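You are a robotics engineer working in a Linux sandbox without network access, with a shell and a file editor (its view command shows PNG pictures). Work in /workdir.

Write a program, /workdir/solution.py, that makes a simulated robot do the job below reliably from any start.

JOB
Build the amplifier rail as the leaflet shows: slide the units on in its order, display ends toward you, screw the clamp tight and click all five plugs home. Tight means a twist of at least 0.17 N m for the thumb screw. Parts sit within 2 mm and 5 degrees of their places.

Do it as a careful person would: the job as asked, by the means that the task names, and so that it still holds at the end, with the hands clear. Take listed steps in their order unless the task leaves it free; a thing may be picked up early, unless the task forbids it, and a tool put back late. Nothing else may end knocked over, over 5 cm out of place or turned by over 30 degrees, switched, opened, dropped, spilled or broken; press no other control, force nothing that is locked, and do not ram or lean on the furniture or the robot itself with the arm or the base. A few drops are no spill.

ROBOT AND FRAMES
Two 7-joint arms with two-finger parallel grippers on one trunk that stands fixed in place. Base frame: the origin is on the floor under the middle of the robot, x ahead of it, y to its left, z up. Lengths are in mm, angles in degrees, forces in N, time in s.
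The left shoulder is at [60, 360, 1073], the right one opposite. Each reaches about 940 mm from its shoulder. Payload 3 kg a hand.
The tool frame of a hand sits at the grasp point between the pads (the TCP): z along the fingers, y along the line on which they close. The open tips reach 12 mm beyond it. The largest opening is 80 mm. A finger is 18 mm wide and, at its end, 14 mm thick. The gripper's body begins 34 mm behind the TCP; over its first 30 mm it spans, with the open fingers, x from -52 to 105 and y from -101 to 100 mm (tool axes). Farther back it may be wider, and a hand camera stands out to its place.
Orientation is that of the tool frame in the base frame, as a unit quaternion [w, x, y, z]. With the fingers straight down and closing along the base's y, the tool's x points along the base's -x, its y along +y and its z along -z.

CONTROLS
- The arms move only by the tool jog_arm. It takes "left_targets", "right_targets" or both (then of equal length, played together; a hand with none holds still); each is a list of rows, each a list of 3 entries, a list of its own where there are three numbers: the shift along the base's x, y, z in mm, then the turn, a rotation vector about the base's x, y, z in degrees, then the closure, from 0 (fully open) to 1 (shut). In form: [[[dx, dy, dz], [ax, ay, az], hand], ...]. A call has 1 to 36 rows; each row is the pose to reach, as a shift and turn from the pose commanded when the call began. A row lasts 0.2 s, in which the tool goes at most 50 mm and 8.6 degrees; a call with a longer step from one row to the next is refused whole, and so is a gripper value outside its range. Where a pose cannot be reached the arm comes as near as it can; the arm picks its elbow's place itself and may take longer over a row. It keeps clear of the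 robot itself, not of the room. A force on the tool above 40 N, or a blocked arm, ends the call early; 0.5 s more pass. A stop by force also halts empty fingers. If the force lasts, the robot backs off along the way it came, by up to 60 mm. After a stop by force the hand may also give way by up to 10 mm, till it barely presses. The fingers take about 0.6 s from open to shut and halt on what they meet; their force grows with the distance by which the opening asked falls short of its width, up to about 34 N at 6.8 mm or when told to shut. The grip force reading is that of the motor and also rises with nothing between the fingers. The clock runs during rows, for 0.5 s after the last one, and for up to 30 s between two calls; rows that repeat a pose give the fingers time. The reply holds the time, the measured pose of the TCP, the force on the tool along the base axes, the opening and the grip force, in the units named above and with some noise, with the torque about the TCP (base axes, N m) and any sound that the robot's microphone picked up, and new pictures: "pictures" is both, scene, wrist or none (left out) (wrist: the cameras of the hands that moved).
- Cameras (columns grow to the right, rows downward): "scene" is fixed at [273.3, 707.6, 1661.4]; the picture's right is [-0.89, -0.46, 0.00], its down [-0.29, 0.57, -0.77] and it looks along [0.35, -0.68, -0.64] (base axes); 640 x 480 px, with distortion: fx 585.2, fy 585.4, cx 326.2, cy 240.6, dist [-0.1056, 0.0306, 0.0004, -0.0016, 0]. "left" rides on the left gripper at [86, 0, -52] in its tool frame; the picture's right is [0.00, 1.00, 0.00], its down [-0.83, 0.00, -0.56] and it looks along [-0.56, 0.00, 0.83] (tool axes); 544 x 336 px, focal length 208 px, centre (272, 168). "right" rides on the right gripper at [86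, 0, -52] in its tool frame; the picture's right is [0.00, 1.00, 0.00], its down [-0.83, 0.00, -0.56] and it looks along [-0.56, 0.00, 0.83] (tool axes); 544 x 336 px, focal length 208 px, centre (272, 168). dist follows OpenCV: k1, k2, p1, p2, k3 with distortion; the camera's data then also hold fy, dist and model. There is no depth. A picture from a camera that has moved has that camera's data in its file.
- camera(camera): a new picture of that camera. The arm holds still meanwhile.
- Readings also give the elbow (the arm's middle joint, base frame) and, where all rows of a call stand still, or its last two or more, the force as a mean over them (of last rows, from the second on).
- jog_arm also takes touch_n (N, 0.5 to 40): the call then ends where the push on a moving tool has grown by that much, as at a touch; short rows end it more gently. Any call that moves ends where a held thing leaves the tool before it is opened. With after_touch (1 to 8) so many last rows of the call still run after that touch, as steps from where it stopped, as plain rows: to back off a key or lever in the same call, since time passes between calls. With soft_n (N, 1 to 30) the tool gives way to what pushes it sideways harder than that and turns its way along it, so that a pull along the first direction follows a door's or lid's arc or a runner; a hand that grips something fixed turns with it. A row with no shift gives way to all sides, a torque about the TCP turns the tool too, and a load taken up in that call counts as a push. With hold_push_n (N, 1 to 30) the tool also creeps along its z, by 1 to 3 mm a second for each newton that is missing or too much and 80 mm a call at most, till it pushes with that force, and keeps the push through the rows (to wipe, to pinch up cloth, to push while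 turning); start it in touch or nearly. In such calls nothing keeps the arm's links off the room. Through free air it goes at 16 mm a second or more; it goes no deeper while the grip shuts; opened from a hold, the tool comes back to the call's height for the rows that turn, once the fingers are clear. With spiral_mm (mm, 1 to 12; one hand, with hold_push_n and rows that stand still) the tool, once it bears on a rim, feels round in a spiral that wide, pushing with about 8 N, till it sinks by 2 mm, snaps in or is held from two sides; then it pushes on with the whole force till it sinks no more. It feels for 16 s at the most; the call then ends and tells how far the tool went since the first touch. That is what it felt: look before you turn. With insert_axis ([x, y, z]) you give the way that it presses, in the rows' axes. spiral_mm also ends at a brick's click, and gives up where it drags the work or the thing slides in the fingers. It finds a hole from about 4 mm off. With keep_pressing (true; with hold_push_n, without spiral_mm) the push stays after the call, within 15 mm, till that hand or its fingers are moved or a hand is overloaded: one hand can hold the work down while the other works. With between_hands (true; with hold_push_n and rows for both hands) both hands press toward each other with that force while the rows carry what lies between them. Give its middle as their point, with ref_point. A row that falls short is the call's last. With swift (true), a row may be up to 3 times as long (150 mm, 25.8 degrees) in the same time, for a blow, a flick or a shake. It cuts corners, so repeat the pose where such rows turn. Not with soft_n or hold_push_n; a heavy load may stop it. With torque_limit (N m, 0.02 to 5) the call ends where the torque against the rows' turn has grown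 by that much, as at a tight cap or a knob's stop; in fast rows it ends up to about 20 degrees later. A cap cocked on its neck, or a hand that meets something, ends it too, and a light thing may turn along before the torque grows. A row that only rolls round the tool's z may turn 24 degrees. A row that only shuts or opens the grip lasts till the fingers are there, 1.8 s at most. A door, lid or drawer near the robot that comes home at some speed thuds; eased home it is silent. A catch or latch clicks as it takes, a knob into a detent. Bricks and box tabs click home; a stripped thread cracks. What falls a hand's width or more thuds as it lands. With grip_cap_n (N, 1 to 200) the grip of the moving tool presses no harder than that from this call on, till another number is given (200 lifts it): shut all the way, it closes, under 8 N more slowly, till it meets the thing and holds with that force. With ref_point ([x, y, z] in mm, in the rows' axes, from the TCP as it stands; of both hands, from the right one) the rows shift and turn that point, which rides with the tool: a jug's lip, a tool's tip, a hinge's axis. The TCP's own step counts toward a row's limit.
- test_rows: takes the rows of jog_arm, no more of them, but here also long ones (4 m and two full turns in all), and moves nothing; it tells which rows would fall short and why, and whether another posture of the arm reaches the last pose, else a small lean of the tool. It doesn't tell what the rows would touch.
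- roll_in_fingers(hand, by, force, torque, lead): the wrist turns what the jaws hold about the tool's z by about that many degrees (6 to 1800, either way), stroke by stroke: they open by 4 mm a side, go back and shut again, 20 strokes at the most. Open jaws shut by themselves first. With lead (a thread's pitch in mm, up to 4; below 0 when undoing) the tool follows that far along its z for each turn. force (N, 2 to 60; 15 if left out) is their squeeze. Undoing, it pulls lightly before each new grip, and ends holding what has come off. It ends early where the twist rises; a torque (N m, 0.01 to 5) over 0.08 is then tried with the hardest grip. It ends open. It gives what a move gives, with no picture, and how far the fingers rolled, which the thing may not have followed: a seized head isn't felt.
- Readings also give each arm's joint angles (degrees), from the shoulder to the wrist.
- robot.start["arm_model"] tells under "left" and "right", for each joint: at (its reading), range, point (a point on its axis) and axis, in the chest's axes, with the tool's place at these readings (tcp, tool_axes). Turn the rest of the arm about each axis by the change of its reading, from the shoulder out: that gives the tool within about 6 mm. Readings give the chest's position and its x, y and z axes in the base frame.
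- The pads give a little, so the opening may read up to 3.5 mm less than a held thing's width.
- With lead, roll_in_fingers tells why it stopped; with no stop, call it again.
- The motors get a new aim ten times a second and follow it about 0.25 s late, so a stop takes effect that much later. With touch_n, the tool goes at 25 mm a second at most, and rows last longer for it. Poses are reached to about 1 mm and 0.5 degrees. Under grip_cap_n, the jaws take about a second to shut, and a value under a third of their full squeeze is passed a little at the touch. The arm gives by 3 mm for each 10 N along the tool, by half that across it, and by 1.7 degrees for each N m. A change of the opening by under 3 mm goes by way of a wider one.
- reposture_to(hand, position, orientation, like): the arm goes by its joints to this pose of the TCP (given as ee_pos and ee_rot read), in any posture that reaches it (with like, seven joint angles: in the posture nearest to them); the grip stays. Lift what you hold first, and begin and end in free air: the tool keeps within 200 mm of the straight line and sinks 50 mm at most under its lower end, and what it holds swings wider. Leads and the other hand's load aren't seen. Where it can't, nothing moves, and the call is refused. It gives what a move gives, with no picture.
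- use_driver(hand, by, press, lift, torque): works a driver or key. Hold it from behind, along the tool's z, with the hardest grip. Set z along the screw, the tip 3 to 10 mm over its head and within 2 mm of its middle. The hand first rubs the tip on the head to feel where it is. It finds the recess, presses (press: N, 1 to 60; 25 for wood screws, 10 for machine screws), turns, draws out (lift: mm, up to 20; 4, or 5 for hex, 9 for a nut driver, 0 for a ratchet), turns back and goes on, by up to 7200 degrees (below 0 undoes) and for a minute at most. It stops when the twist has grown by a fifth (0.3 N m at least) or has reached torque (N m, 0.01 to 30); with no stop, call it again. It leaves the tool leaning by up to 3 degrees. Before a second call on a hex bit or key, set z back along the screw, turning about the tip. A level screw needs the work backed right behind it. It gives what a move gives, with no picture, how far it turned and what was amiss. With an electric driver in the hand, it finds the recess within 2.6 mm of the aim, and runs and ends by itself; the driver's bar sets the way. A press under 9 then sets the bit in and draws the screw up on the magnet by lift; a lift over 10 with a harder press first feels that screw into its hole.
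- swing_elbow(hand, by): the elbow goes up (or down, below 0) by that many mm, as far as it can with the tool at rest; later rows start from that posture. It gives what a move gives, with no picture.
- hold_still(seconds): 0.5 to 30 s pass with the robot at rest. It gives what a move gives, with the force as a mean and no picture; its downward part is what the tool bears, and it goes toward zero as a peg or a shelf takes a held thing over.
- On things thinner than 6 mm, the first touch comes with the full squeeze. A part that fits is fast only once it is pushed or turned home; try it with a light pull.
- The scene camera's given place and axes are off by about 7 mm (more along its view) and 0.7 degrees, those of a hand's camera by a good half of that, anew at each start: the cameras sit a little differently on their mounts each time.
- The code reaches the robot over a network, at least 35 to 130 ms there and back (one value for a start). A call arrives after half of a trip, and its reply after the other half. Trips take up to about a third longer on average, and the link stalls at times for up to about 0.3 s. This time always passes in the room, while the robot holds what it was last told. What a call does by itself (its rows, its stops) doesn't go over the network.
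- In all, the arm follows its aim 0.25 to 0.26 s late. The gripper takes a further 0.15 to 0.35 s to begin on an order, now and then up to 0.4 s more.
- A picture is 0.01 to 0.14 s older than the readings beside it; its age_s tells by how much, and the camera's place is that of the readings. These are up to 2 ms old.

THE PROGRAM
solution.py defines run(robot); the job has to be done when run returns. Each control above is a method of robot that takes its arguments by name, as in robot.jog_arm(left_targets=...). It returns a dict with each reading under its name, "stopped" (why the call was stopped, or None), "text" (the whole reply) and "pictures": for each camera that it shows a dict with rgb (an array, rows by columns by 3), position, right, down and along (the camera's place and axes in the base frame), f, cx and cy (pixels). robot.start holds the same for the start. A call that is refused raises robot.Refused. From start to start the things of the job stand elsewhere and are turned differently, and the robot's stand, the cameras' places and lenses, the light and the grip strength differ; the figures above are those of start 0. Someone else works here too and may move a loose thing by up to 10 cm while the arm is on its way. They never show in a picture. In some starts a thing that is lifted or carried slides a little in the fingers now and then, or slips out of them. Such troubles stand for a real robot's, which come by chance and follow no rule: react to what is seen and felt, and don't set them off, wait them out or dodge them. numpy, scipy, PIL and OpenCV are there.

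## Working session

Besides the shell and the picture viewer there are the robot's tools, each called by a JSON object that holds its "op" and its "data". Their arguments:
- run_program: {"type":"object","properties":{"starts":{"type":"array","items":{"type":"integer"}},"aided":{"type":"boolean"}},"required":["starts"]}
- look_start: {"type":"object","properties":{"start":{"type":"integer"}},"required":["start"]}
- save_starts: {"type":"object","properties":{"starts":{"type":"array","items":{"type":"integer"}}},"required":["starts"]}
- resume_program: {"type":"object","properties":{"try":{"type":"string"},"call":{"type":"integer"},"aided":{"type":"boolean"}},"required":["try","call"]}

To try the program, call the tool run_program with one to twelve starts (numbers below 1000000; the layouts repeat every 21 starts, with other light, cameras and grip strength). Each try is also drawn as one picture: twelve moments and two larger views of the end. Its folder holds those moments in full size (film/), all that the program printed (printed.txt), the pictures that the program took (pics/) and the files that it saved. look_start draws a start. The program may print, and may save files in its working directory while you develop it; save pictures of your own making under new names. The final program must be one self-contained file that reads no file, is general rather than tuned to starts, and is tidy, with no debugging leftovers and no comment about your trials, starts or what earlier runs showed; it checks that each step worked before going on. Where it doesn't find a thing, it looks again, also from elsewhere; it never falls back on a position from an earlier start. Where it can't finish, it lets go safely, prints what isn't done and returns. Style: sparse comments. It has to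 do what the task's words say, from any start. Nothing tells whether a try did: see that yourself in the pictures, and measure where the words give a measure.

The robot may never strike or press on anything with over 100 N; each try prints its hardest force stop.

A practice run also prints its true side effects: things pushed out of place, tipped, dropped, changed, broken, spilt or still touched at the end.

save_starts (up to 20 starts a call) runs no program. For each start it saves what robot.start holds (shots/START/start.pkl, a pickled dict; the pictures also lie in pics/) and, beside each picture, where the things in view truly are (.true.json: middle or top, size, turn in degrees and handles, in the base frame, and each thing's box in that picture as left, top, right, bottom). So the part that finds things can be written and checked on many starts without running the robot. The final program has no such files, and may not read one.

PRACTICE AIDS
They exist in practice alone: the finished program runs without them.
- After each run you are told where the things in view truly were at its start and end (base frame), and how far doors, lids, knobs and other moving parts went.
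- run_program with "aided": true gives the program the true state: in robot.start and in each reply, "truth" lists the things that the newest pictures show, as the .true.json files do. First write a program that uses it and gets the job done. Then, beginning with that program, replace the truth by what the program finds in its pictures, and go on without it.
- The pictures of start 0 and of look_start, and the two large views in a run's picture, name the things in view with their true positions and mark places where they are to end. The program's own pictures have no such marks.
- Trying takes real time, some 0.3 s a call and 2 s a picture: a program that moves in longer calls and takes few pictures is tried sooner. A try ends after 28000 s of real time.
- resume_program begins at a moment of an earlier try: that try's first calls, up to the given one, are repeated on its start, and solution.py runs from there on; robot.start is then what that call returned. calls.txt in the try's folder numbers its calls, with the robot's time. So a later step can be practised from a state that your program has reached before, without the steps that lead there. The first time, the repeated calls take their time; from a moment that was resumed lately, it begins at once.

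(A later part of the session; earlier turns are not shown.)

```bash
cd /workdir && cat src/c_fit.py src/g_bench.py
```

```text
# ---------------------------------------------------------------- fitting shapes to pictures

def sample(image, uv):
    flat = uv.reshape(-1, 2).astype(np.float32)
    count = len(flat)
    flat = np.resize(flat, (max(1, -(-count // 1000)), 1000, 2))
    out = cv2.remap(image, flat, None, cv2.INTER_LINEAR, borderMode=cv2.BORDER_REPLICATE)
    return out.reshape(-1, *image.shape[2:])[:count].reshape(uv.shape[:-1] + image.shape[2:])


def hidden(points, eye, things):
    """Tells which points have one of the things between them and the eye."""
    out = np.zeros(len(points), bool)
    for thing in things:
        p, e = thing.pose.local(points), thing.pose.local(eye)
        d = (e - p)[:, None] + 1e-9
        t0, t1 = (thing.shape.lo + 0.12 - p[:, None]) / d, (thing.shape.hi - 0.12 - p[:, None]) / d
        enter, leave = np.minimum(t0, t1).max(2), np.maximum(t0, t1).min(2)
        out |= ((enter < leave) & (leave > 0) & (enter < 1)).any(1)
    return out


def camera_pose(picture):
    axes = np.array([picture["right"], picture["down"], picture["along"]]).T
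    return Pose(picture["position"], Rotation.from_matrix(axes).as_matrix())


class View:
    """A hand camera's picture. The mount is that camera's shared correction."""

    def __init__(self, picture, mount, tool, opening):
        self.given = camera_pose(picture)
        self.mount, self.f, self.tool = mount, picture["f"], tool
        self.centre = np.array([picture["cx"], picture["cy"]]) - 0.5
        self.rgb = picture["rgb"].astype(np.float32)
        self.size = np.array(self.rgb.shape[1::-1])
        self.smooth = cv2.GaussianBlur(self.rgb, (0, 0), 0.6)
        self.fingers = fingers(tool, opening)
        self.paints, self.on_bench, self.edges = None, True, {}
        self.free = np.pad(~self.covered(self.fingers, 4)[1:-1, 1:-1], 1)

    @property
    def camera(self):
        return self.given * Pose(self.mount[:3], turn(self.mount[3:], 1))

    def project(self, points):
        q = self.camera.local(points)
        return q[..., :2] / np.maximum(q[..., 2:], 1) * self.f + self.centre

    def inside(self, uv, margin=3):
        return ((uv > margin) & (uv < self.size - 1 - margin)).all(-1)

    def shows(self, points, things=()):
        uv = self.project(points)
        u, v = np.clip(uv + 0.5, 0, self.size - 1).astype(int).T
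        return self.free[v, u] & ~hidden(points, self.camera.p, things)

    def ground(self):
        """Where each pixel's ray meets the height of the bench."""
        camera, uv = self.camera, np.dstack(np.meshgrid(*map(np.arange, self.size)))
        ray = np.dstack([(uv - self.centre) / self.f, np.ones(uv.shape[:2])]) @ camera.R.T
        return camera.p + ray * (TABLE - camera.p[2]) / np.minimum(ray[..., 2:], -0.02)

    def covered(self, things, border):
        mask = np.zeros(self.rgb.shape[:2], np.uint8)
        for thing in things:
            for corners in thing.pose(thing.shape.corners).reshape(-1, 8, 3):
                points = np.linspace(corners[:, None], corners[None], 20).reshape(-1, 3)
                uv = self.project(points[self.camera.local(points)[:, 2] > 5])
                if len(uv):
                    cv2.fillConvexPoly(mask, cv2.convexHull(np.round(uv).astype(np.int32)), 1)
        return cv2.dilate(mask, None, iterations=border) > 0


def edge_points(thing, view, others):
    """The thing's edge points that the view shows: in space, in the picture, and their normals there."""
    eye = view.camera.p
    points, tangents = thing.shape.outline(thing.pose.local(eye))
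    points, tangents = thing.pose(points), tangents @ thing.pose.R.T
    uv = view.project(points)
    keep = view.inside(uv, 4)
    keep[keep] = ~hidden(points[keep], eye, [thing] + [o for o in others if o is not thing] + view.fingers)
    points, uv = points[keep], uv[keep]
    step = view.project(points + 0.1 * tangents[keep]) - uv + 1e-9
    scale = np.linalg.norm(step, axis=1) * np.linalg.norm(points - eye, axis=1) / (0.1 * view.f)
    keep = scale > 0.2
    return points[keep], uv[keep], unit(step[keep]) @ [[0, 1], [-1, 0]]


def find_edges(view, uv, normal, reach):
    """Offsets along the normals to the picture's nearest clear edges, and their clearness."""
    steps = np.arange(-reach - 1.5, reach + 1.6, 0.5)
    line = uv[:, None] + steps[:, None] * normal[:, None]
    side = (normal @ [[0, 1], [-1, 0]])[:, None]
    profile = sum(sample(view.smooth, line + k * side) for k in (-1, 0, 1)) / 3
    slope = np.linalg.norm(profile[:, 2:] - profile[:, :-2], axis=2)
    before, here, after = slope[:, :-2], slope[:, 1:-1], slope[:, 2:]
    strength = here / (here + 2 + 0.025 * profile.mean((1, 2))[:, None])
    merit = strength * ((here >= before) & (here > after)) * np.exp(-0.5 * (steps[2:-2] / reach) ** 2)
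    pick = np.arange(len(uv)), merit.argmax(1)
    bend = np.minimum(before[pick] - 2 * here[pick] + after[pick], -1e-6)
    offset = steps[2:-2][pick[1]] + 0.25 * np.clip((before[pick] - after[pick]) / bend, -1, 1)
    return offset, np.clip(1.6 * strength[pick] - 0.45, 0, 1) * (merit[pick] > 0)


def fit(things, views, others=(), reaches=(4, 3, 2, 2, 1.5, 1.5), mounts=()):
    """Moves the things, as far as their slack lets them, and the mounts till the edges agree."""
    size = 6 * (len(things) + len(mounts))
    gone = np.zeros(size)
    gone[6 * len(things):] = np.ravel(mounts)
    prior = np.zeros((size, size))
    for i, slack in enumerate([t.slack for t in things] + [MOUNT_SLACK] * len(mounts)):
        prior[6 * i:6 * i + 6, 6 * i:6 * i + 6] = slack
    others = list(others) + list(things)
    for reach in reaches:
        rows, offsets, weights = [], [], []
        for i, thing in enumerate(things):
            agree = seen = 0
            for view in views:
                points, uv, normal = edge_points(thing, view, others)
                if len(points) < 5:
                    continue
                offset, weight = find_edges(view, uv, normal, reach)
                camera = view.camera
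                q = camera.local(points)
                by_q = np.c_[normal, -(normal * q[:, :2]).sum(1) / q[:, 2]] * view.f / q[:, 2:]
                by_p = by_q @ camera.R.T
                row = np.zeros((len(q), size))
                row[:, 6 * i:6 * i + 6] = np.c_[by_p, np.radians(np.cross(points - thing.pose.p, by_p))]
                for j, mount in enumerate(mounts, len(things)):
                    if mount is view.mount:
                        row[:, 6 * j:6 * j + 6] = -np.c_[by_q, np.radians(np.cross(q, by_q))]
                rows.append(row), offsets.append(offset), weights.append(weight)
                agree += (weight * np.exp(-(offset / 0.8) ** 2)).sum()
                seen += len(q)
            thing.support, thing.seen = agree / (seen + 5), seen
        if not rows:
            return
        J, offset, weight = np.vstack(rows), np.concatenate(offsets), np.concatenate(weights)
        step = np.zeros(size)
        for _ in range(5):
            w = weight / (1 + ((offset - J @ step) / (0.4 * reach)) ** 2) ** 2
            step = np.linalg.solve(J.T @ (J * w[:, None]) + prior, J.T @ (w * offset) - prior @ gone)
        gone += step
        for i, thing in enumerate(things):
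            s = step[6 * i:6 * i + 6]
            thing.pose = Pose(thing.pose.p + s[:3], turn(s[3:], 1) @ thing.pose.R)
        for j, mount in enumerate(mounts, len(things)):
            mount += step[6 * j:6 * j + 6]


# ---------------------------------------------------------------- the bench

# Where each hand looks from, in the rail's frame: x, y and yaw.
TOUR = {
    "right": [(120, 10, 240), (340, -40, 230), (300, -140, 70), (420, -70, 100), (440, 70, 90), (300, 50, 30), (60, -120, 60)],
    "left": [(-30, -130, 70), (-120, -20, -10), (-200, -60, -80), (-230, 40, 70), (-200, -130, 100), (-70, -90, 140)],
}
OPEN_AIR = [((-150, -150, 130), (400, 20, 300)), ((0, -150, 130), (300, -60, 300)), ((80, -90, 200), (200, -50, 300))]
SWING = 35


class Bench:
    """What is known about the things on the bench, and the moves that find out more."""

    def __init__(self, robot):
        self.robot, self.left, self.right = robot, Arm(robot, "left"), Arm(robot, "right")
        self.rail, self.room, self.fittings, self.mounted, self.loose = None, [], [], [], []
        self.chance = np.random.default_rng(0)

    @property
    def things(self):
        return self.fittings + self.mounted + self.loose

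    def beside(self, part):
        return [thing for thing in self.things if thing is not part]

    def around(self, part=None):
        return self.beside(part) + self.room

    def missing(self):
        known = self.mounted + self.loose + [arm.load for arm in (self.left, self.right) if arm.load]
        return list((Counter(PARTS) - Counter(thing.name for thing in known)).elements())

    # moving

    @property
    def tall(self):
        return [thing for thing in self.around() if thing.name in ("leaflet", "walls")]

    def postures(self, arm, joints):
        """The joints with the elbow swung in or out by more and more steps, while the arm stays clear."""
        yield 0, joints
        last = {1: joints, -1: joints}
        for count, side in itertools.product((1, 2, 3), (1, -1)):
            if side in last:
                last[side] = arm.swivel(last[side], side * SWING)
                if arm.within(last[side]) and not in_the_way(arm.links(last[side]), self.tall, -15):
                    yield side * count, last[side]
                else:
                    del last[side]

    def swing_for(self, arm, first, steps):
        """How often the elbow has to be swung in for the arm to pass the steps, and the joints after them."""
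        things = self.tall + self.room[:1]
        for swing, joints in self.postures(arm, first):
            doubt = 0
            for pose in steps:
                before, joints = joints, arm.follow(joints, pose)
                doubt = min(250, doubt + arm.doubt(before, joints))
                if not arm.within(joints) or in_the_way(arm.links(joints, doubt), things, 0):
                    break
            else:
                return swing, joints
        return None

    def hand_passes(self, arm, steps, caution):
        tall = self.tall
        for pose in steps:
            load = [(arm.load.at(pose * arm.hold.pose.inv()), 0)] if arm.load else []
            if arm.stretch(pose) > 716 or in_the_way(arm.pieces(pose, arm.opening) + load, tall, 0, caution):
                return False
        return True

    def route(self, arm, goal, onward=()):
        """A way up over everything and across that keeps off the leaflet and the walls, and the joints at its end."""
        tops = [thing.pose(thing.shape.corners)[:, 2].max() for thing in self.things if thing.name != "leaflet"]
        hull = np.vstack([HULL, arm.hold.pose.local(arm.load.shape.corners)]) if arm.load else HULL
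        hang = max(-(hull @ pose.R[2]).min() for pose in arm.steps([goal], 1000, 15) + [arm.aim])
        height = max(tops + [TABLE + 80]) + (25 if arm.load else 12) + hang
        up, over = (Pose([*pose.p[:2], max(height, pose.p[2])], pose.R) for pose in (arm.aim, goal))
        down = arm.steps([goal, *onward], 40, 10, over)
        if not self.hand_passes(arm, down, 0.25):
            return None
        first, ways = functools.reduce(arm.follow, arm.steps([up]), arm.joints), [[up, over]]
        for lo, hi in OPEN_AIR if self.rail else ():
            inner = [Pose(self.rail.pose(np.clip(self.rail.pose.local(end.p), lo, hi)), end.R) for end in (up, over)]
            ways.append([up, *inner, over])
        for way in ways:
            legs, passage = [arm.steps([end], 40, 10, start) for start, end in zip(way, way[1:])], (0, first)
            if self.hand_passes(arm, sum(legs, []), 0.6):
                for leg in legs + [down]:
                    passage = passage and self.swing_for(arm, passage[1], leg)
                if passage:
                    return way, passage[1]
        return None

    def prepare(self, arm, leg):
        """Swings the elbow to where the next leg of the way needs it."""
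        passage = self.swing_for(arm, arm.joints, arm.steps(leg, 40, 10))
        if not passage:
            raise Trouble("no free way for the elbow")
        if passage[0]:
            arm.go(arm.aim.moved(15 * Z))
        for _ in range(abs(passage[0])):
            arm.tuck(SWING * np.sign(passage[0]))

    def travel(self, arm, goal, short=0.0, onward=(), opening=None):
        """Goes to the goal, or stays that much above it."""
        other = self.left if arm is self.right else self.right
        if goal is not arm.home and other.aim.apart(other.home)[0] > 40:
            self.travel(other, other.home)
        route = self.route(arm, goal, onward)
        if not route:
            raise Trouble("no free way for the arm")
        (up, *across), pace, end = route[0], 30 if arm.load else 45, goal.moved(short * Z)
        if max(up.apart(arm.aim)) > 1:
            arm.go(up, mm=pace)
        arm.closure = 1 - opening / 80 if opening else arm.closure
        for pose in across:
            if max(pose.apart(arm.aim)) > 1:
                self.prepare(arm, [pose])
                arm.go(pose, mm=pace, rest=1)
        self.prepare(arm, [goal, *onward])
        low, drop = end.p[2] < TABLE + 140, arm.aim.p[2] - end.p[2]
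        if low and drop > 70:
            arm.go(end.moved(50 * Z), mm=pace, rest=1)
        if low:
            arm.go(end, mm=5, rest=1, touch_n=8)
        elif abs(drop) > 1 or opening and arm.opening < opening - 3:
            arm.go(end, mm=pace, rest=2)

    # looking

    def look(self, arm):
        view = arm.look()
        bare = grid(np.arange(-310, 590, 8), np.arange(-210, 200, 8), [0.2])
        bare = self.rail.pose(bare) if self.rail else grid(np.arange(560, 850, 8), np.arange(-500, 200, 8), [TABLE])
        bare = bare[view.shows(bare)]
        bare = bare[view.shows(bare, self.things)]
        if len(bare) < 20:
            raise Trouble("the bench is not in view")
        paint(view, view.project(bare))
        if self.rail:
            ground = self.rail.pose.local(view.ground())
            view.on_bench = ((ground > BENCH.lo + 6) & (ground < BENCH.hi - 6))[..., :2].all(2)
        return view

    def look_from(self, arm, pose, jitter=0.0):
        pose = Pose(pose.p + self.chance.uniform(-jitter, jitter, 3), turn(Z, self.chance.uniform(-jitter, jitter)) @ pose.R)
        while arm.stretch(pose) > 700:
            pose = pose.moved(10 * unit((arm.shoulder - pose.p) * [1, 1, 0]))
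        if not self.route(arm, pose):
            return []
        self.travel(arm, pose, opening=80)
        return [self.look(arm)]

    def tour(self, arm, jitter=0.0):
        poses = [self.rail.pose * Pose([x, y, 160], pointing(yaw)) for x, y, yaw in TOUR[arm.side]]
        return [view for pose in poses for view in self.look_from(arm, pose, jitter)]

    def views_of(self, target, count=3, height=150):
        """Pictures of a spot from different sides."""
        arm = self.right if self.rail.pose.local(target)[0] > -110 else self.left
        options, yaws, views = [], [], []
        for yaw in np.arange(0, 360, 30) + self.chance.uniform(0, 30):
            for back in range(0, 300, 25):
                inward = unit((arm.shoulder - target) * [1, 1, 0] + 400 * arm.sign * -Y)
                pose = Pose(np.r_[target[:2], TABLE + height] + back * inward, pointing(yaw))
                x, y, z = (pose * arm.lens).local(target)
                if abs(x) < 0.9 * z and -0.55 * z < y < 0.4 * z and fits(arm, pose, 80, self.around(), 10):
                    options.append((back, arm.stance(pose)[1], pose))
                    break

        def drawback(option):
            back, yaw, _ = option
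            return back + sum(max(0, 80 - abs(yaw - used)) * 3 for used in yaws) + 0.2 * abs(yaw - arm.stance(arm.aim)[1])

        while options and len(views) < count:
            _, yaw, pose = options.pop(np.argmin([drawback(option) for option in options]))
            views += self.look_from(arm, pose)
            yaws.append(yaw)
        return views

    # finding

    def find_rail(self, jitter):
        self.rail, self.right.mount[:] = None, 0
        self.travel(self.left, self.left.home)
        poses = [Pose([x, y, TABLE + 165], pointing(yaw)) for x, y, yaw in ((600, -220, 0), (690, -70, -70), (690, -180, 80))]
        views = [view for pose in poses for view in self.look_from(self.right, pose, jitter)]
        for spot in spots_for("rail", views, ((560, 950), (-500, 200)), [])[:5]:
            rail = search_at("rail", spot, views, [])
            if rail and calibrate(rail, views) > CLEAR:
                self.rail, self.fittings, self.right.home = rail, [rail], rail.pose * Pose([350, -90, 190], pointing(90))
                self.room = [Thing("bench", BENCH, rail.pose), Thing("walls", WALLS, rail.pose)]
                return views
            self.right.mount[:] = 0
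        raise Trouble("the rail was not found")

    def survey(self, jitter):
        views = self.find_rail(jitter) + self.tour(self.right, jitter)
        fit([self.rail], views, reaches=(3, 2, 2, 1.5, 1.5, 1, 1), mounts=[self.right.mount])
        more = self.tour(self.left, jitter)
        with_rail = [view for view in more if view.inside(view.project(self.rail.middle))]
        if len(with_rail) < 2 or calibrate(self.rail.at(self.rail.pose), with_rail) < PLAUSIBLE:
            raise Trouble("the left camera does not show the rail")
        views += more
        self.fittings.append(find_leaflet(self.rail, views))
        board = find("board", views, self.area(), self.fittings)
        if not board or self.fittings[-1].support < 0.25:
            raise Trouble("the leaflet or the plug board was not found")
        self.fittings.append(board)
        self.take_stock(views, self.area())
        if self.missing():
            self.look_all_over(15)

    def area(self, middle=None, radius=150):
        corners = self.rail.pose(BENCH.corners)
        lo, hi = corners.min(0) + 10, corners.max(0) - 10
        if middle is not None:
            lo, hi = np.maximum(lo, middle - radius), np.minimum(hi, middle + radius)
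        return np.c_[lo, hi][:2]

    def take_stock(self, views, area):
        """Forgets the loose parts that the pictures do not bear out, and looks for the missing ones."""
        doubted = []
        for part in self.loose[:]:
            others = self.beside(part)
            near = best_views(part.middle, views, others)
            if len(near) > 1 and (np.abs(part.middle[:2] - area.mean(1)) < np.ptp(area, axis=1) / 2).all():
                again = part.at(part.pose)
                fit([again], near, others, (3, 2, 1.5))
                if rate(again, near) < 0.9:
                    self.loose.remove(part)
                    doubted += [again] * int(again.quality > 0.6)
        for name in self.missing():
            found = [part for part in doubted if part.name == name and possible(part, self.things)]
            found += filter(None, [find(name, views, area, self.things)])
            if found:
                self.loose.append(max(found, key=lambda part: part.quality))

    def look_all_over(self, jitter):
        self.take_stock(self.tour(self.right, jitter) + self.tour(self.left, jitter), self.area())

    def look_for(self, name):
        for jitter in (10, 25):
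            if name in self.missing():
                self.look_all_over(jitter)
```

```bash
cd /workdir && cat src/i_job.py src/e_arm.py
```

```text
# ---------------------------------------------------------------- the job

class Job(Handler):
    def __init__(self, robot):
        super().__init__(robot)
        self.started = None

    def offset(self, place, pose):
        return self.rail.pose.local(pose.p) - place.home

    def height(self, place):
        return self.offset(place, self.right.load_pose())[2]

    def align(self, views):
        """Fits the rail anew, with all that is on it, as the hand sees it from here."""
        held = [self.right.load] if self.right.load else []
        rail = Thing("rail", self.rail.shape, self.rail.pose, slack([1, 1, 0.01], [0.01, 0.01, 0.15]))
        fit([rail], views, self.beside(self.rail) + held, (3, 2, 1.5, 1.5))
        if rail.support > 0.2:
            self.rail.pose = rail.pose
            self.mounted = self.assembly(PLACES[:len(self.mounted)])

    def seen_in(self, place, views):
        """The place's part, fitted where the pictures show it best along its way in."""
        shape, give = SHAPES[place.name], slack(0.5 + 3 * place.out, 1.5, self.rail.pose.R)
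        poses = [self.seat(place, out) for out in np.arange(0, place.length + 0.5)]
        scores = looks(shape).score(np.array([p.R for p in poses]), np.array([p(shape.middle) for p in poses]), views, 1)
        parts = [Thing(place.name, shape, poses[i], give) for i in (round(place.released), 0, scores.argmax())]
        for part in parts:
            fit([part], views, self.fittings + self.mounted, (3, 2, 1.5, 1.5))
            rate(part, views)
        return max(parts, key=lambda part: part.quality + 0.1 * (part is parts[1] and not place.released))

    def confirm(self, place, out=0.0):
        """Looks whether the part that was just let go is in its place, or at most that far out; tells how far."""
        for again in (False, True):
            views = self.views_of(self.seat(place)(SHAPES[place.name].middle)) if again else [self.look(self.right)]
            self.align(views)
            part = self.seen_in(place, views)
            offset = self.offset(place, part.pose)
            left = np.clip(offset @ place.out, -1.5, out)
            if part.quality > 0.6 and np.linalg.norm(offset - left * place.out) < 2:
                return max(left, 0.0)
        raise Trouble(f"the {place} is not in its place", part)

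    def take(self, place):
        """Gets the part into the right hand, over its place or where it already is on its way in."""
        arm, part, self.started = self.right, self.started, None
        if part in self.loose:
            grip, yaw = self.ways_in(place)[0]
            grip = Grip(Pose(R=turn(Z, yaw)) * grip.pose, grip.width)
            self.hover(arm, part, grip, MARGINS[-1])
            self.grasp(arm, part, grip)
            return 0, False
        yaw = self.fetch(place)
        mouth, onward = self.way_in(place, yaw, arm.hold)
        self.travel(arm, mouth, 22, onward)
        self.align([self.check_hold(arm)])
        near = any(np.less(arm.hold.pose.apart(grip.pose), (7, 12)).all() for grip in mounting_grips(place.name))
        if not near or not arm.hold.fits(arm, self.seat(place, place.released, yaw), self.around(), -1.5):
            raise Trouble(f"the {place.name} has slid in the fingers")
        return yaw, True

    # units and clamp

    def set_on(self, place, yaw):
        arm = self.right
        for aside in (0, 0, 0.8, -0.8):
            mouth = self.seat(place, place.length, yaw).moved(aside * self.rail.pose.R[:, 1])
            arm.settle(mouth.moved(9 * Z) * arm.hold.pose)
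            arm.move(arm.aim.moved(-13 * Z), mm=1, touch_n=2)
            if self.height(place) < 1.5:
                return arm.go(arm.aim.moved(0.4 * Z))
            arm.go(arm.aim.moved(8 * Z), mm=3)
            self.align([self.check_hold(arm)])
        raise Trouble(f"the {place.name} does not go onto the rail")

    def slide(self, place):
        arm, along = self.right, self.rail.pose.R[:, 0]
        for lift in (0.8, -1.2, 0.4):
            left = self.offset(place, arm.load_pose())[0]
            if left < 7 or not arm.move(arm.aim.moved((6 - left) * along), mm=4, touch_n=10):
                arm.move(arm.aim.moved(-12 * along), mm=0.5, touch_n=8)
            left = self.offset(place, arm.load_pose())[0]
            if not arm.holding() or self.height(place) > 3.5:
                raise Trouble(f"the {place.name} does not run on the rail")
            if left < 3.5:
                return
            arm.move(arm.aim.moved(4 * along + lift * Z), mm=1, touch_n=10)
        arm.move(arm.aim.moved((place.length - left - 4) * along), mm=4, touch_n=12)
        raise Trouble(f"the {place.name} sticks on the rail")

    def slide_on(self, place):
        yaw, in_the_air = self.take(place)
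        if in_the_air:
            self.set_on(place, yaw)
        self.slide(place)
        self.let_go(self.right)
        self.confirm(place)

    # screw and plugs

    def over_hole(self, place, yaw):
        """Holds the part just over its hole, as both are seen in one picture."""
        arm = self.right
        arm.settle(self.seat(place, place.length + 5, yaw) * arm.hold.pose)
        view = self.check_hold(arm)
        self.align([view])
        base = next(thing for thing in self.mounted if thing.name == place.base)
        seen = Thing(base.name, base.shape, base.pose, slack([0.4, 0.7, 0.1], [0.1, 0.1, 0.4], base.pose.R))
        fit([seen], [view], self.beside(base) + [arm.load], (2, 1.5, 1.5))
        mouth = self.seat(place, place.length + 2, yaw)
        arm.settle(Pose([*seen.pose(place.home[1] * Y)[:2], mouth.p[2]], mouth.R) * arm.hold.pose)

    def lower_to(self, place, height, mm, force):
        self.right.move(self.right.aim.moved((height - self.height(place)) * Z), mm=mm, touch_n=force)

    def feel_in(self, force):
        self.right.move(self.right.aim, rest=2, hold_push_n=force, spiral_mm=3.5, insert_axis=[0, 0, -1])

    def resists(self):
        """Tells whether the held part stays put under a light pull."""
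        arm, start = self.right, self.right.pose
        fast = arm.move(arm.aim.moved(4 * Z), mm=0.4, rest=1, touch_n=4) and arm.pose.p[2] < start.p[2] + 1.5
        arm.move(arm.aim.moved(-10 * Z), mm=0.7, touch_n=15)
        arm.go(arm.pose, rest=1)
        return bool(fast)

    def plug_in(self, place):
        arm, (yaw, in_the_air) = self.right, self.take(place)
        for attempt in range(3):
            arm.clicked = False
            if in_the_air or attempt:
                self.over_hole(place, yaw)
                self.lower_to(place, 3, 0.7, 5)
            if self.height(place) > place.length - 1.2:
                self.feel_in(18)
            if not arm.clicked and self.height(place) < place.length - 1.2:
                self.lower_to(place, -9, 0.7, 23)
            arm.go(arm.pose, rest=1)
            home = self.height(place) < 4 and (arm.clicked or self.resists())
            if home or arm.move(arm.aim.moved((place.length + 4 - self.height(place)) * Z), mm=0.7, touch_n=6):
                if not home:
                    self.lower_to(place, -9, 0.7, 23)
                    arm.go(arm.pose, rest=1)
                self.let_go(arm)
                self.confirm(place)
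                return
        raise Trouble(f"the {place} does not click home")

    def stand_screw(self, place):
        arm, (yaw, _) = self.right, self.take(place)
        for attempt in range(3):
            self.over_hole(place, yaw)
            if attempt:
                self.feel_in(6)
            self.lower_to(place, 3, 1, 3)
            if self.height(place) < place.length - 8:
                self.let_go(arm)
                return
            arm.go(arm.aim.moved(8 * Z), mm=2, touch_n=8)
        raise Trouble("the screw does not go into the clamp")

    def screw_tight(self, place):
        arm, started, self.started = self.right, self.started, None
        if started in self.loose:
            self.loose.remove(started)
        else:
            self.stand_screw(place)

        def head(out, yaw=45):
            return Pose(self.seat(place, out + 56).p, pointing(arm.neutral(self.rail.middle) + yaw))

        def come_over(out):
            if max(arm.aim.apart(head(out + 35))) > 15:
                self.started = Thing("screw", SHAPES["screw"], self.seat(place, out))
                self.loose.append(self.started)
                self.travel(arm, head(out + 35), onward=[head(0), head(0, 55), head(0, -130)], opening=40)
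                self.loose.remove(self.started)
                self.started = None

        come_over(place.released)
        left, slips = self.confirm(place, 12), 0
        for _ in range(9):
            come_over(left)
            arm.settle(head(left + 18))
            arm.go(arm.true(head(left)), mm=3, touch_n=5)
            tight = arm.roll(min(360 * left + 200, 1500), 0.28 if slips < 2 else 0.22, 1.0 if left > 0.5 else 0.01)
            arm.go(arm.aim.moved(35 * Z), head(left + 35), rest=1)
            slips, left = slips + (left < 0.5), self.confirm(place, 12)
            if tight and left < 1.5:
                return
        raise Trouble("the screw does not get tight", Thing("screw", SHAPES["screw"], self.seat(place, left)))

    # the whole

    def recover(self, trouble):
        """Empties the hands and finds out where the part in question is now."""
        lost, place = [trouble.part] if trouble.part else [], self.todo[0]
        for arm in (self.left, self.right):
            start = arm.aim = arm.pose
            if arm.holding():
                if not arm.move(start.moved(25 * Z), mm=2, touch_n=6) and arm.holding():
                    self.put_away(arm)
                    continue
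                arm.move(start, mm=2, touch_n=6)
            if arm.load:
                lost.append(self.let_go(arm))
        for part in lost:
            self.loose = [other for other in self.loose if other is not part]
            views = self.views_of(part.middle)
            self.take_stock(views, self.area(part.middle))
            if part.name == place.name and gap(part, self.lane, 40) < 40:
                inside = self.seen_in(place, views)
                rivals = [other for other in self.loose if other.name == part.name and gap(other, inside) < 0]
                if (rivals or part.name in self.missing()) and inside.quality > max([0.75] + [other.quality - 0.15 for other in rivals]):
                    self.loose = [other for other in self.loose if other not in rivals] + [inside]
                    self.started = inside
            if part.name in self.missing():
                self.look_for(part.name)
            for other in self.loose:
                other.trusted |= other.name == part.name and np.linalg.norm(other.middle - part.middle) < 3

    def insist(self, step, tries):
        trouble = None
        for attempt in range(tries):
            try:
                if trouble and self.fittings[2:]:
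                    self.recover(trouble)
                    if attempt % 4 == 0:
                        self.look_all_over(15)
                return step(attempt)
            except Trouble as error:
                print("Trying again:", error)
                trouble = error
        raise trouble

    def build(self):
        self.insist(lambda attempt: self.survey(15 * attempt), 3)
        while self.todo:
            place = self.todo[0]
            step = self.slide_on if place.name in SLIDERS else self.screw_tight if place.name == "screw" else self.plug_in
            self.insist(lambda _: step(place), 12)
            self.mounted += self.assembly([self.todo.pop(0)])

    def leave(self):
        for arm in (self.left, self.right):
            with contextlib.suppress(Trouble):
                if arm.holding():
                    self.recover(Trouble(""))
            with contextlib.suppress(Trouble):
                if arm.load:
                    self.let_go(arm)
                self.travel(arm, arm.home)


def run(robot):
    job = Job(robot)
    try:
        job.build()
    except (Trouble, robot.Refused) as trouble:
        print("Gave up:", trouble)
    job.leave()
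    print("Not done: " + ", ".join(map(str, job.todo)) if job.todo else "The rail is built.")


# ---------------------------------------------------------------- arms

class Trouble(Exception):
    """A step did not go as planned; the part, if one is given, has to be looked for again."""

    def __init__(self, text, part=None):
        super().__init__(text)
        self.part = part


def pointing(yaw, lean=(0, 0, 0)):
    return turn(lean, 1) @ turn(Z, yaw) @ DOWN


def pad_axes(R):
    """Level along the pads, across them, and up along them."""
    level = unit(np.cross(R[:, 1], Z))
    return np.array([level, R[:, 1], np.cross(level, R[:, 1])]).T


def raised(tool, mm):
    return tool.moved(mm * pad_axes(tool.R)[:, 2])


class Arm:
    def __init__(self, robot, side):
        self.robot, self.side, self.sign = robot, side, 1 if side == "left" else -1
        self.model, self.chest = robot.start["arm_model"][side], np.array(robot.start["chest position"])
        self.shoulder, self.axes = self.chest + self.model["point"][0], unit(np.array(self.model["axis"]))
        self.mount, self.closure = np.zeros(6), 0.0
        self.load = self.hold = None
        self.clicked = False
        self.take(robot.start)
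        self.aim = self.pose
        self.lens = self.pose.inv() * camera_pose(robot.start["pictures"][side])
        self.home = Pose([350, 500, 1000] if side == "left" else [600, -350, 940], DOWN)

    def take(self, reply):
        read = {key[len(self.side) + 1:]: value for key, value in reply.items() if key.startswith(self.side)}
        self.pose = Pose(read["ee_pos"], Rotation.from_quat(np.roll(read["ee_rot"], -1)).as_matrix())
        self.force, self.opening = np.array(read["contact_force"]), read["grip_width"]
        self.joints, self.elbow = np.array(read["joint angles"]), np.array(read["elbow"])
        self.text = reply["text"]
        sounds = "".join(line for line in self.text.splitlines() if "heard" in line)
        self.clicked |= "snap" in sounds or "click" in sounds
        return reply.get("stopped")

    def neutral(self, point):
        """The hand's yaw there with the last joint in the middle of its range."""
        return heading(point - self.shoulder) - 45 * self.sign

    def stance(self, pose):
        """The fingers' lean, and their yaw counted within the last joint's range."""
        down = pose.R[:, 2]
        lean = unit(np.cross(-Z, down) + 1e-12) * angle(-Z, down)
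        middle = self.neutral(pose.p)
        off = (heading(turn(lean, -1) @ -pose.R[:, 0]) - middle + 180) % 360 - 180
        return lean, middle + off, off

    def wrist(self, pose):
        return pose(88 * unit(pose.local(self.shoulder) * [1, 1, 0]) - 207 * Z)

    def stretch(self, pose):
        return np.linalg.norm(self.wrist(pose) - self.shoulder)

    def reaches(self, pose):
        return pose.R[2, 2] < -0.5 and 250 < self.stretch(pose) < 712 and abs(self.stance(pose)[2]) < 158

    def chain(self, joints):
        """The tool's pose, the joints' places and how the tool follows each joint."""
        link, places, axes = Pose(self.chest), [], []
        turns = turn(self.axes * (joints - self.model["at"])[:, None], 1)
        for point, axis, R in zip(np.array(self.model["point"]), self.axes, turns):
            places.append(link(point))
            axes.append(link.R @ axis)
            link = link * Pose(point - R @ point, R)
        tool = link * Pose(self.model["tcp"], np.transpose(self.model["tool_axes"]))
        return tool, np.array(places), np.hstack([np.radians(np.cross(axes, tool.p - places)), axes]).T

    def follow(self, joints, pose):
        """The joints after a short step to the pose: the arm takes the smallest change."""
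        for _ in range(2):
            tool, _, J = self.chain(joints)
            joints = joints + J.T @ np.linalg.solve(J @ J.T + 0.003 * np.eye(6), np.r_[pose.p - tool.p, rotvec(pose.R @ tool.R.T)])
        return joints

    def within(self, joints):
        low, high = np.transpose(self.model["range"])
        return ((low + 3 < joints) & (joints < high - 3)).all()

    def doubt(self, before, joints):
        """How far the elbow may stray from its forecast in a step; it does where two joints line up."""
        if joints[1] < 22 and abs(joints[2]) > 45:
            return 30.0
        if abs(joints[5]) < 15 or np.abs(joints - before).max() > 30:
            return 2 + 0.35 * np.linalg.norm(self.chain(joints)[1][3] - self.chain(before)[1][3])
        return 0.0

    def swivel(self, joints, degrees):
        """The joints with the elbow swung in toward the trunk and the tool where it was."""
        tool = self.chain(joints)[0]
        for _ in range(abs(degrees) // 5):
            idle = np.linalg.svd(self.chain(joints)[2])[2][-1]
            joints = self.follow(joints + 5 * idle * np.sign(idle[2] * self.sign * degrees), tool)
        return joints

    def links(self, joints, doubt=0.0):
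        """The elbow and the forearm as balls, each with the room that it needs."""
        elbow, wrist = self.chain(joints)[1][3:5]
        return [(Thing("arm", DOT, Pose(elbow + k * (wrist - elbow))), (68 if k else 125) + doubt * (1 - 0.8 * k))
                for k in (0, 0.25, 0.5, 0.75, 1)]

    def pieces(self, pose, opening):
        """The pieces of the hand, each with the room that it needs."""
        hand = [(Thing("hand", HAND, pose), 2), (Thing("hand", CAMERA, pose * CAMERA_PLACE), 2)]
        wrist = [(Thing("arm", DOT, Pose(p)), 62) for p in (pose(-160 * Z), pose(-220 * Z), self.wrist(pose))]
        return [(finger, 0) for finger in fingers(pose, opening)] + hand + wrist

    def steps(self, poses, mm=45.0, degrees=8.0, start=None):
        out = [start or self.aim]
        for goal in poses:
            a = out[-1]
            (lean0, yaw0, _), (lean1, yaw1, _) = self.stance(a), self.stance(goal)
            swing = np.hypot(np.linalg.norm(lean1 - lean0), yaw1 - yaw0) * 1.05
            count = int(max(1, np.ceil(np.linalg.norm(goal.p - a.p) / mm), np.ceil(swing / degrees)))
            for k in np.arange(1, count + 1) / count:
                R = pointing(yaw0 + k * (yaw1 - yaw0), lean0 + k * (lean1 - lean0))
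                out.append(Pose(a.p + k * (goal.p - a.p), R))
        return out[1:]

    def rows(self, poses):
        rows = [[(p.p - self.aim.p).tolist(), rotvec(p.R @ self.aim.R.T).tolist(), self.closure] for p in poses]
        return {f"{self.side}_targets": rows}

    def move(self, *poses, mm=45.0, degrees=8.0, rest=0, **options):
        """Goes through the poses; tells why it was stopped, if it was."""
        steps = self.steps(poses, mm, degrees)
        steps += steps[-1:] * rest
        while steps:
            count = 1 + sum(1 for _ in itertools.takewhile(lambda p: p.apart(self.aim)[1] < 160, steps[1:36]))
            stopped = self.take(self.robot.jog_arm(**self.rows(steps[:count]), **options))
            self.aim, steps = steps[count - 1], steps[count:]
            if stopped or "hold_push_n" in options or max(self.pose.apart(self.aim)) > 10:
                self.aim = self.pose
                return stopped or "the arm fell short"
        return None

    def go(self, *poses, **options):
        stopped = self.move(*poses, **options)
        if stopped:
            raise Trouble(stopped)

    def true(self, pose):
        """The aim that leads to the pose if the arm stays as far off its aim as it is now."""
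        return Pose(pose.p + self.aim.p - self.pose.p, pose.R @ self.pose.R.T @ self.aim.R)

    def settle(self, pose):
        self.go(self.true(pose), mm=5, rest=1, touch_n=6)
        for _ in range(2):
            if self.pose.apart(pose)[0] > 0.4:
                self.go(self.true(pose), rest=1)

    def grip(self, opening):
        self.closure = float(np.clip(1 - opening / 80, 0, 1))
        self.move(self.aim, rest=2)

    def holding(self):
        return bool(self.load) and self.closure == 1 and -4.5 < self.opening - self.hold.width < 1.5

    def load_pose(self):
        return self.pose * self.hold.pose.inv()

    def loaded(self, part, grip, joints):
        """The arm as it would be with the part in its fingers."""
        arm = copy.copy(self)
        arm.aim, arm.joints, arm.opening = grip.tool(part.pose), joints, grip.width
        arm.load, arm.hold = part, Grip(grip.pose, grip.width)
        return arm

    def tuck(self, degrees):
        like = self.swivel(self.joints, degrees).tolist()
        turned = np.roll(Rotation.from_matrix(self.aim.R).as_quat(), 1).tolist()
        self.take(self.robot.reposture_to(hand=self.side, position=self.aim.p.tolist(), orientation=turned, like=like))
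        self.aim = self.pose

    def roll(self, degrees, torque, lead):
        """Turns a screw's head in strokes; tells whether it reached the torque."""
        self.take(self.robot.roll_in_fingers(hand=self.side, by=float(degrees), force=60, torque=torque, lead=lead))
        self.aim, self.closure = self.pose, 1 - self.opening / 80
        return "rose to the torque" in self.text

    def look(self):
        picture = self.robot.camera(camera=self.side)["pictures"][self.side]
        self.pose = camera_pose(picture) * self.lens.inv()
        return View(picture, self.mount, self.pose, self.opening)
```

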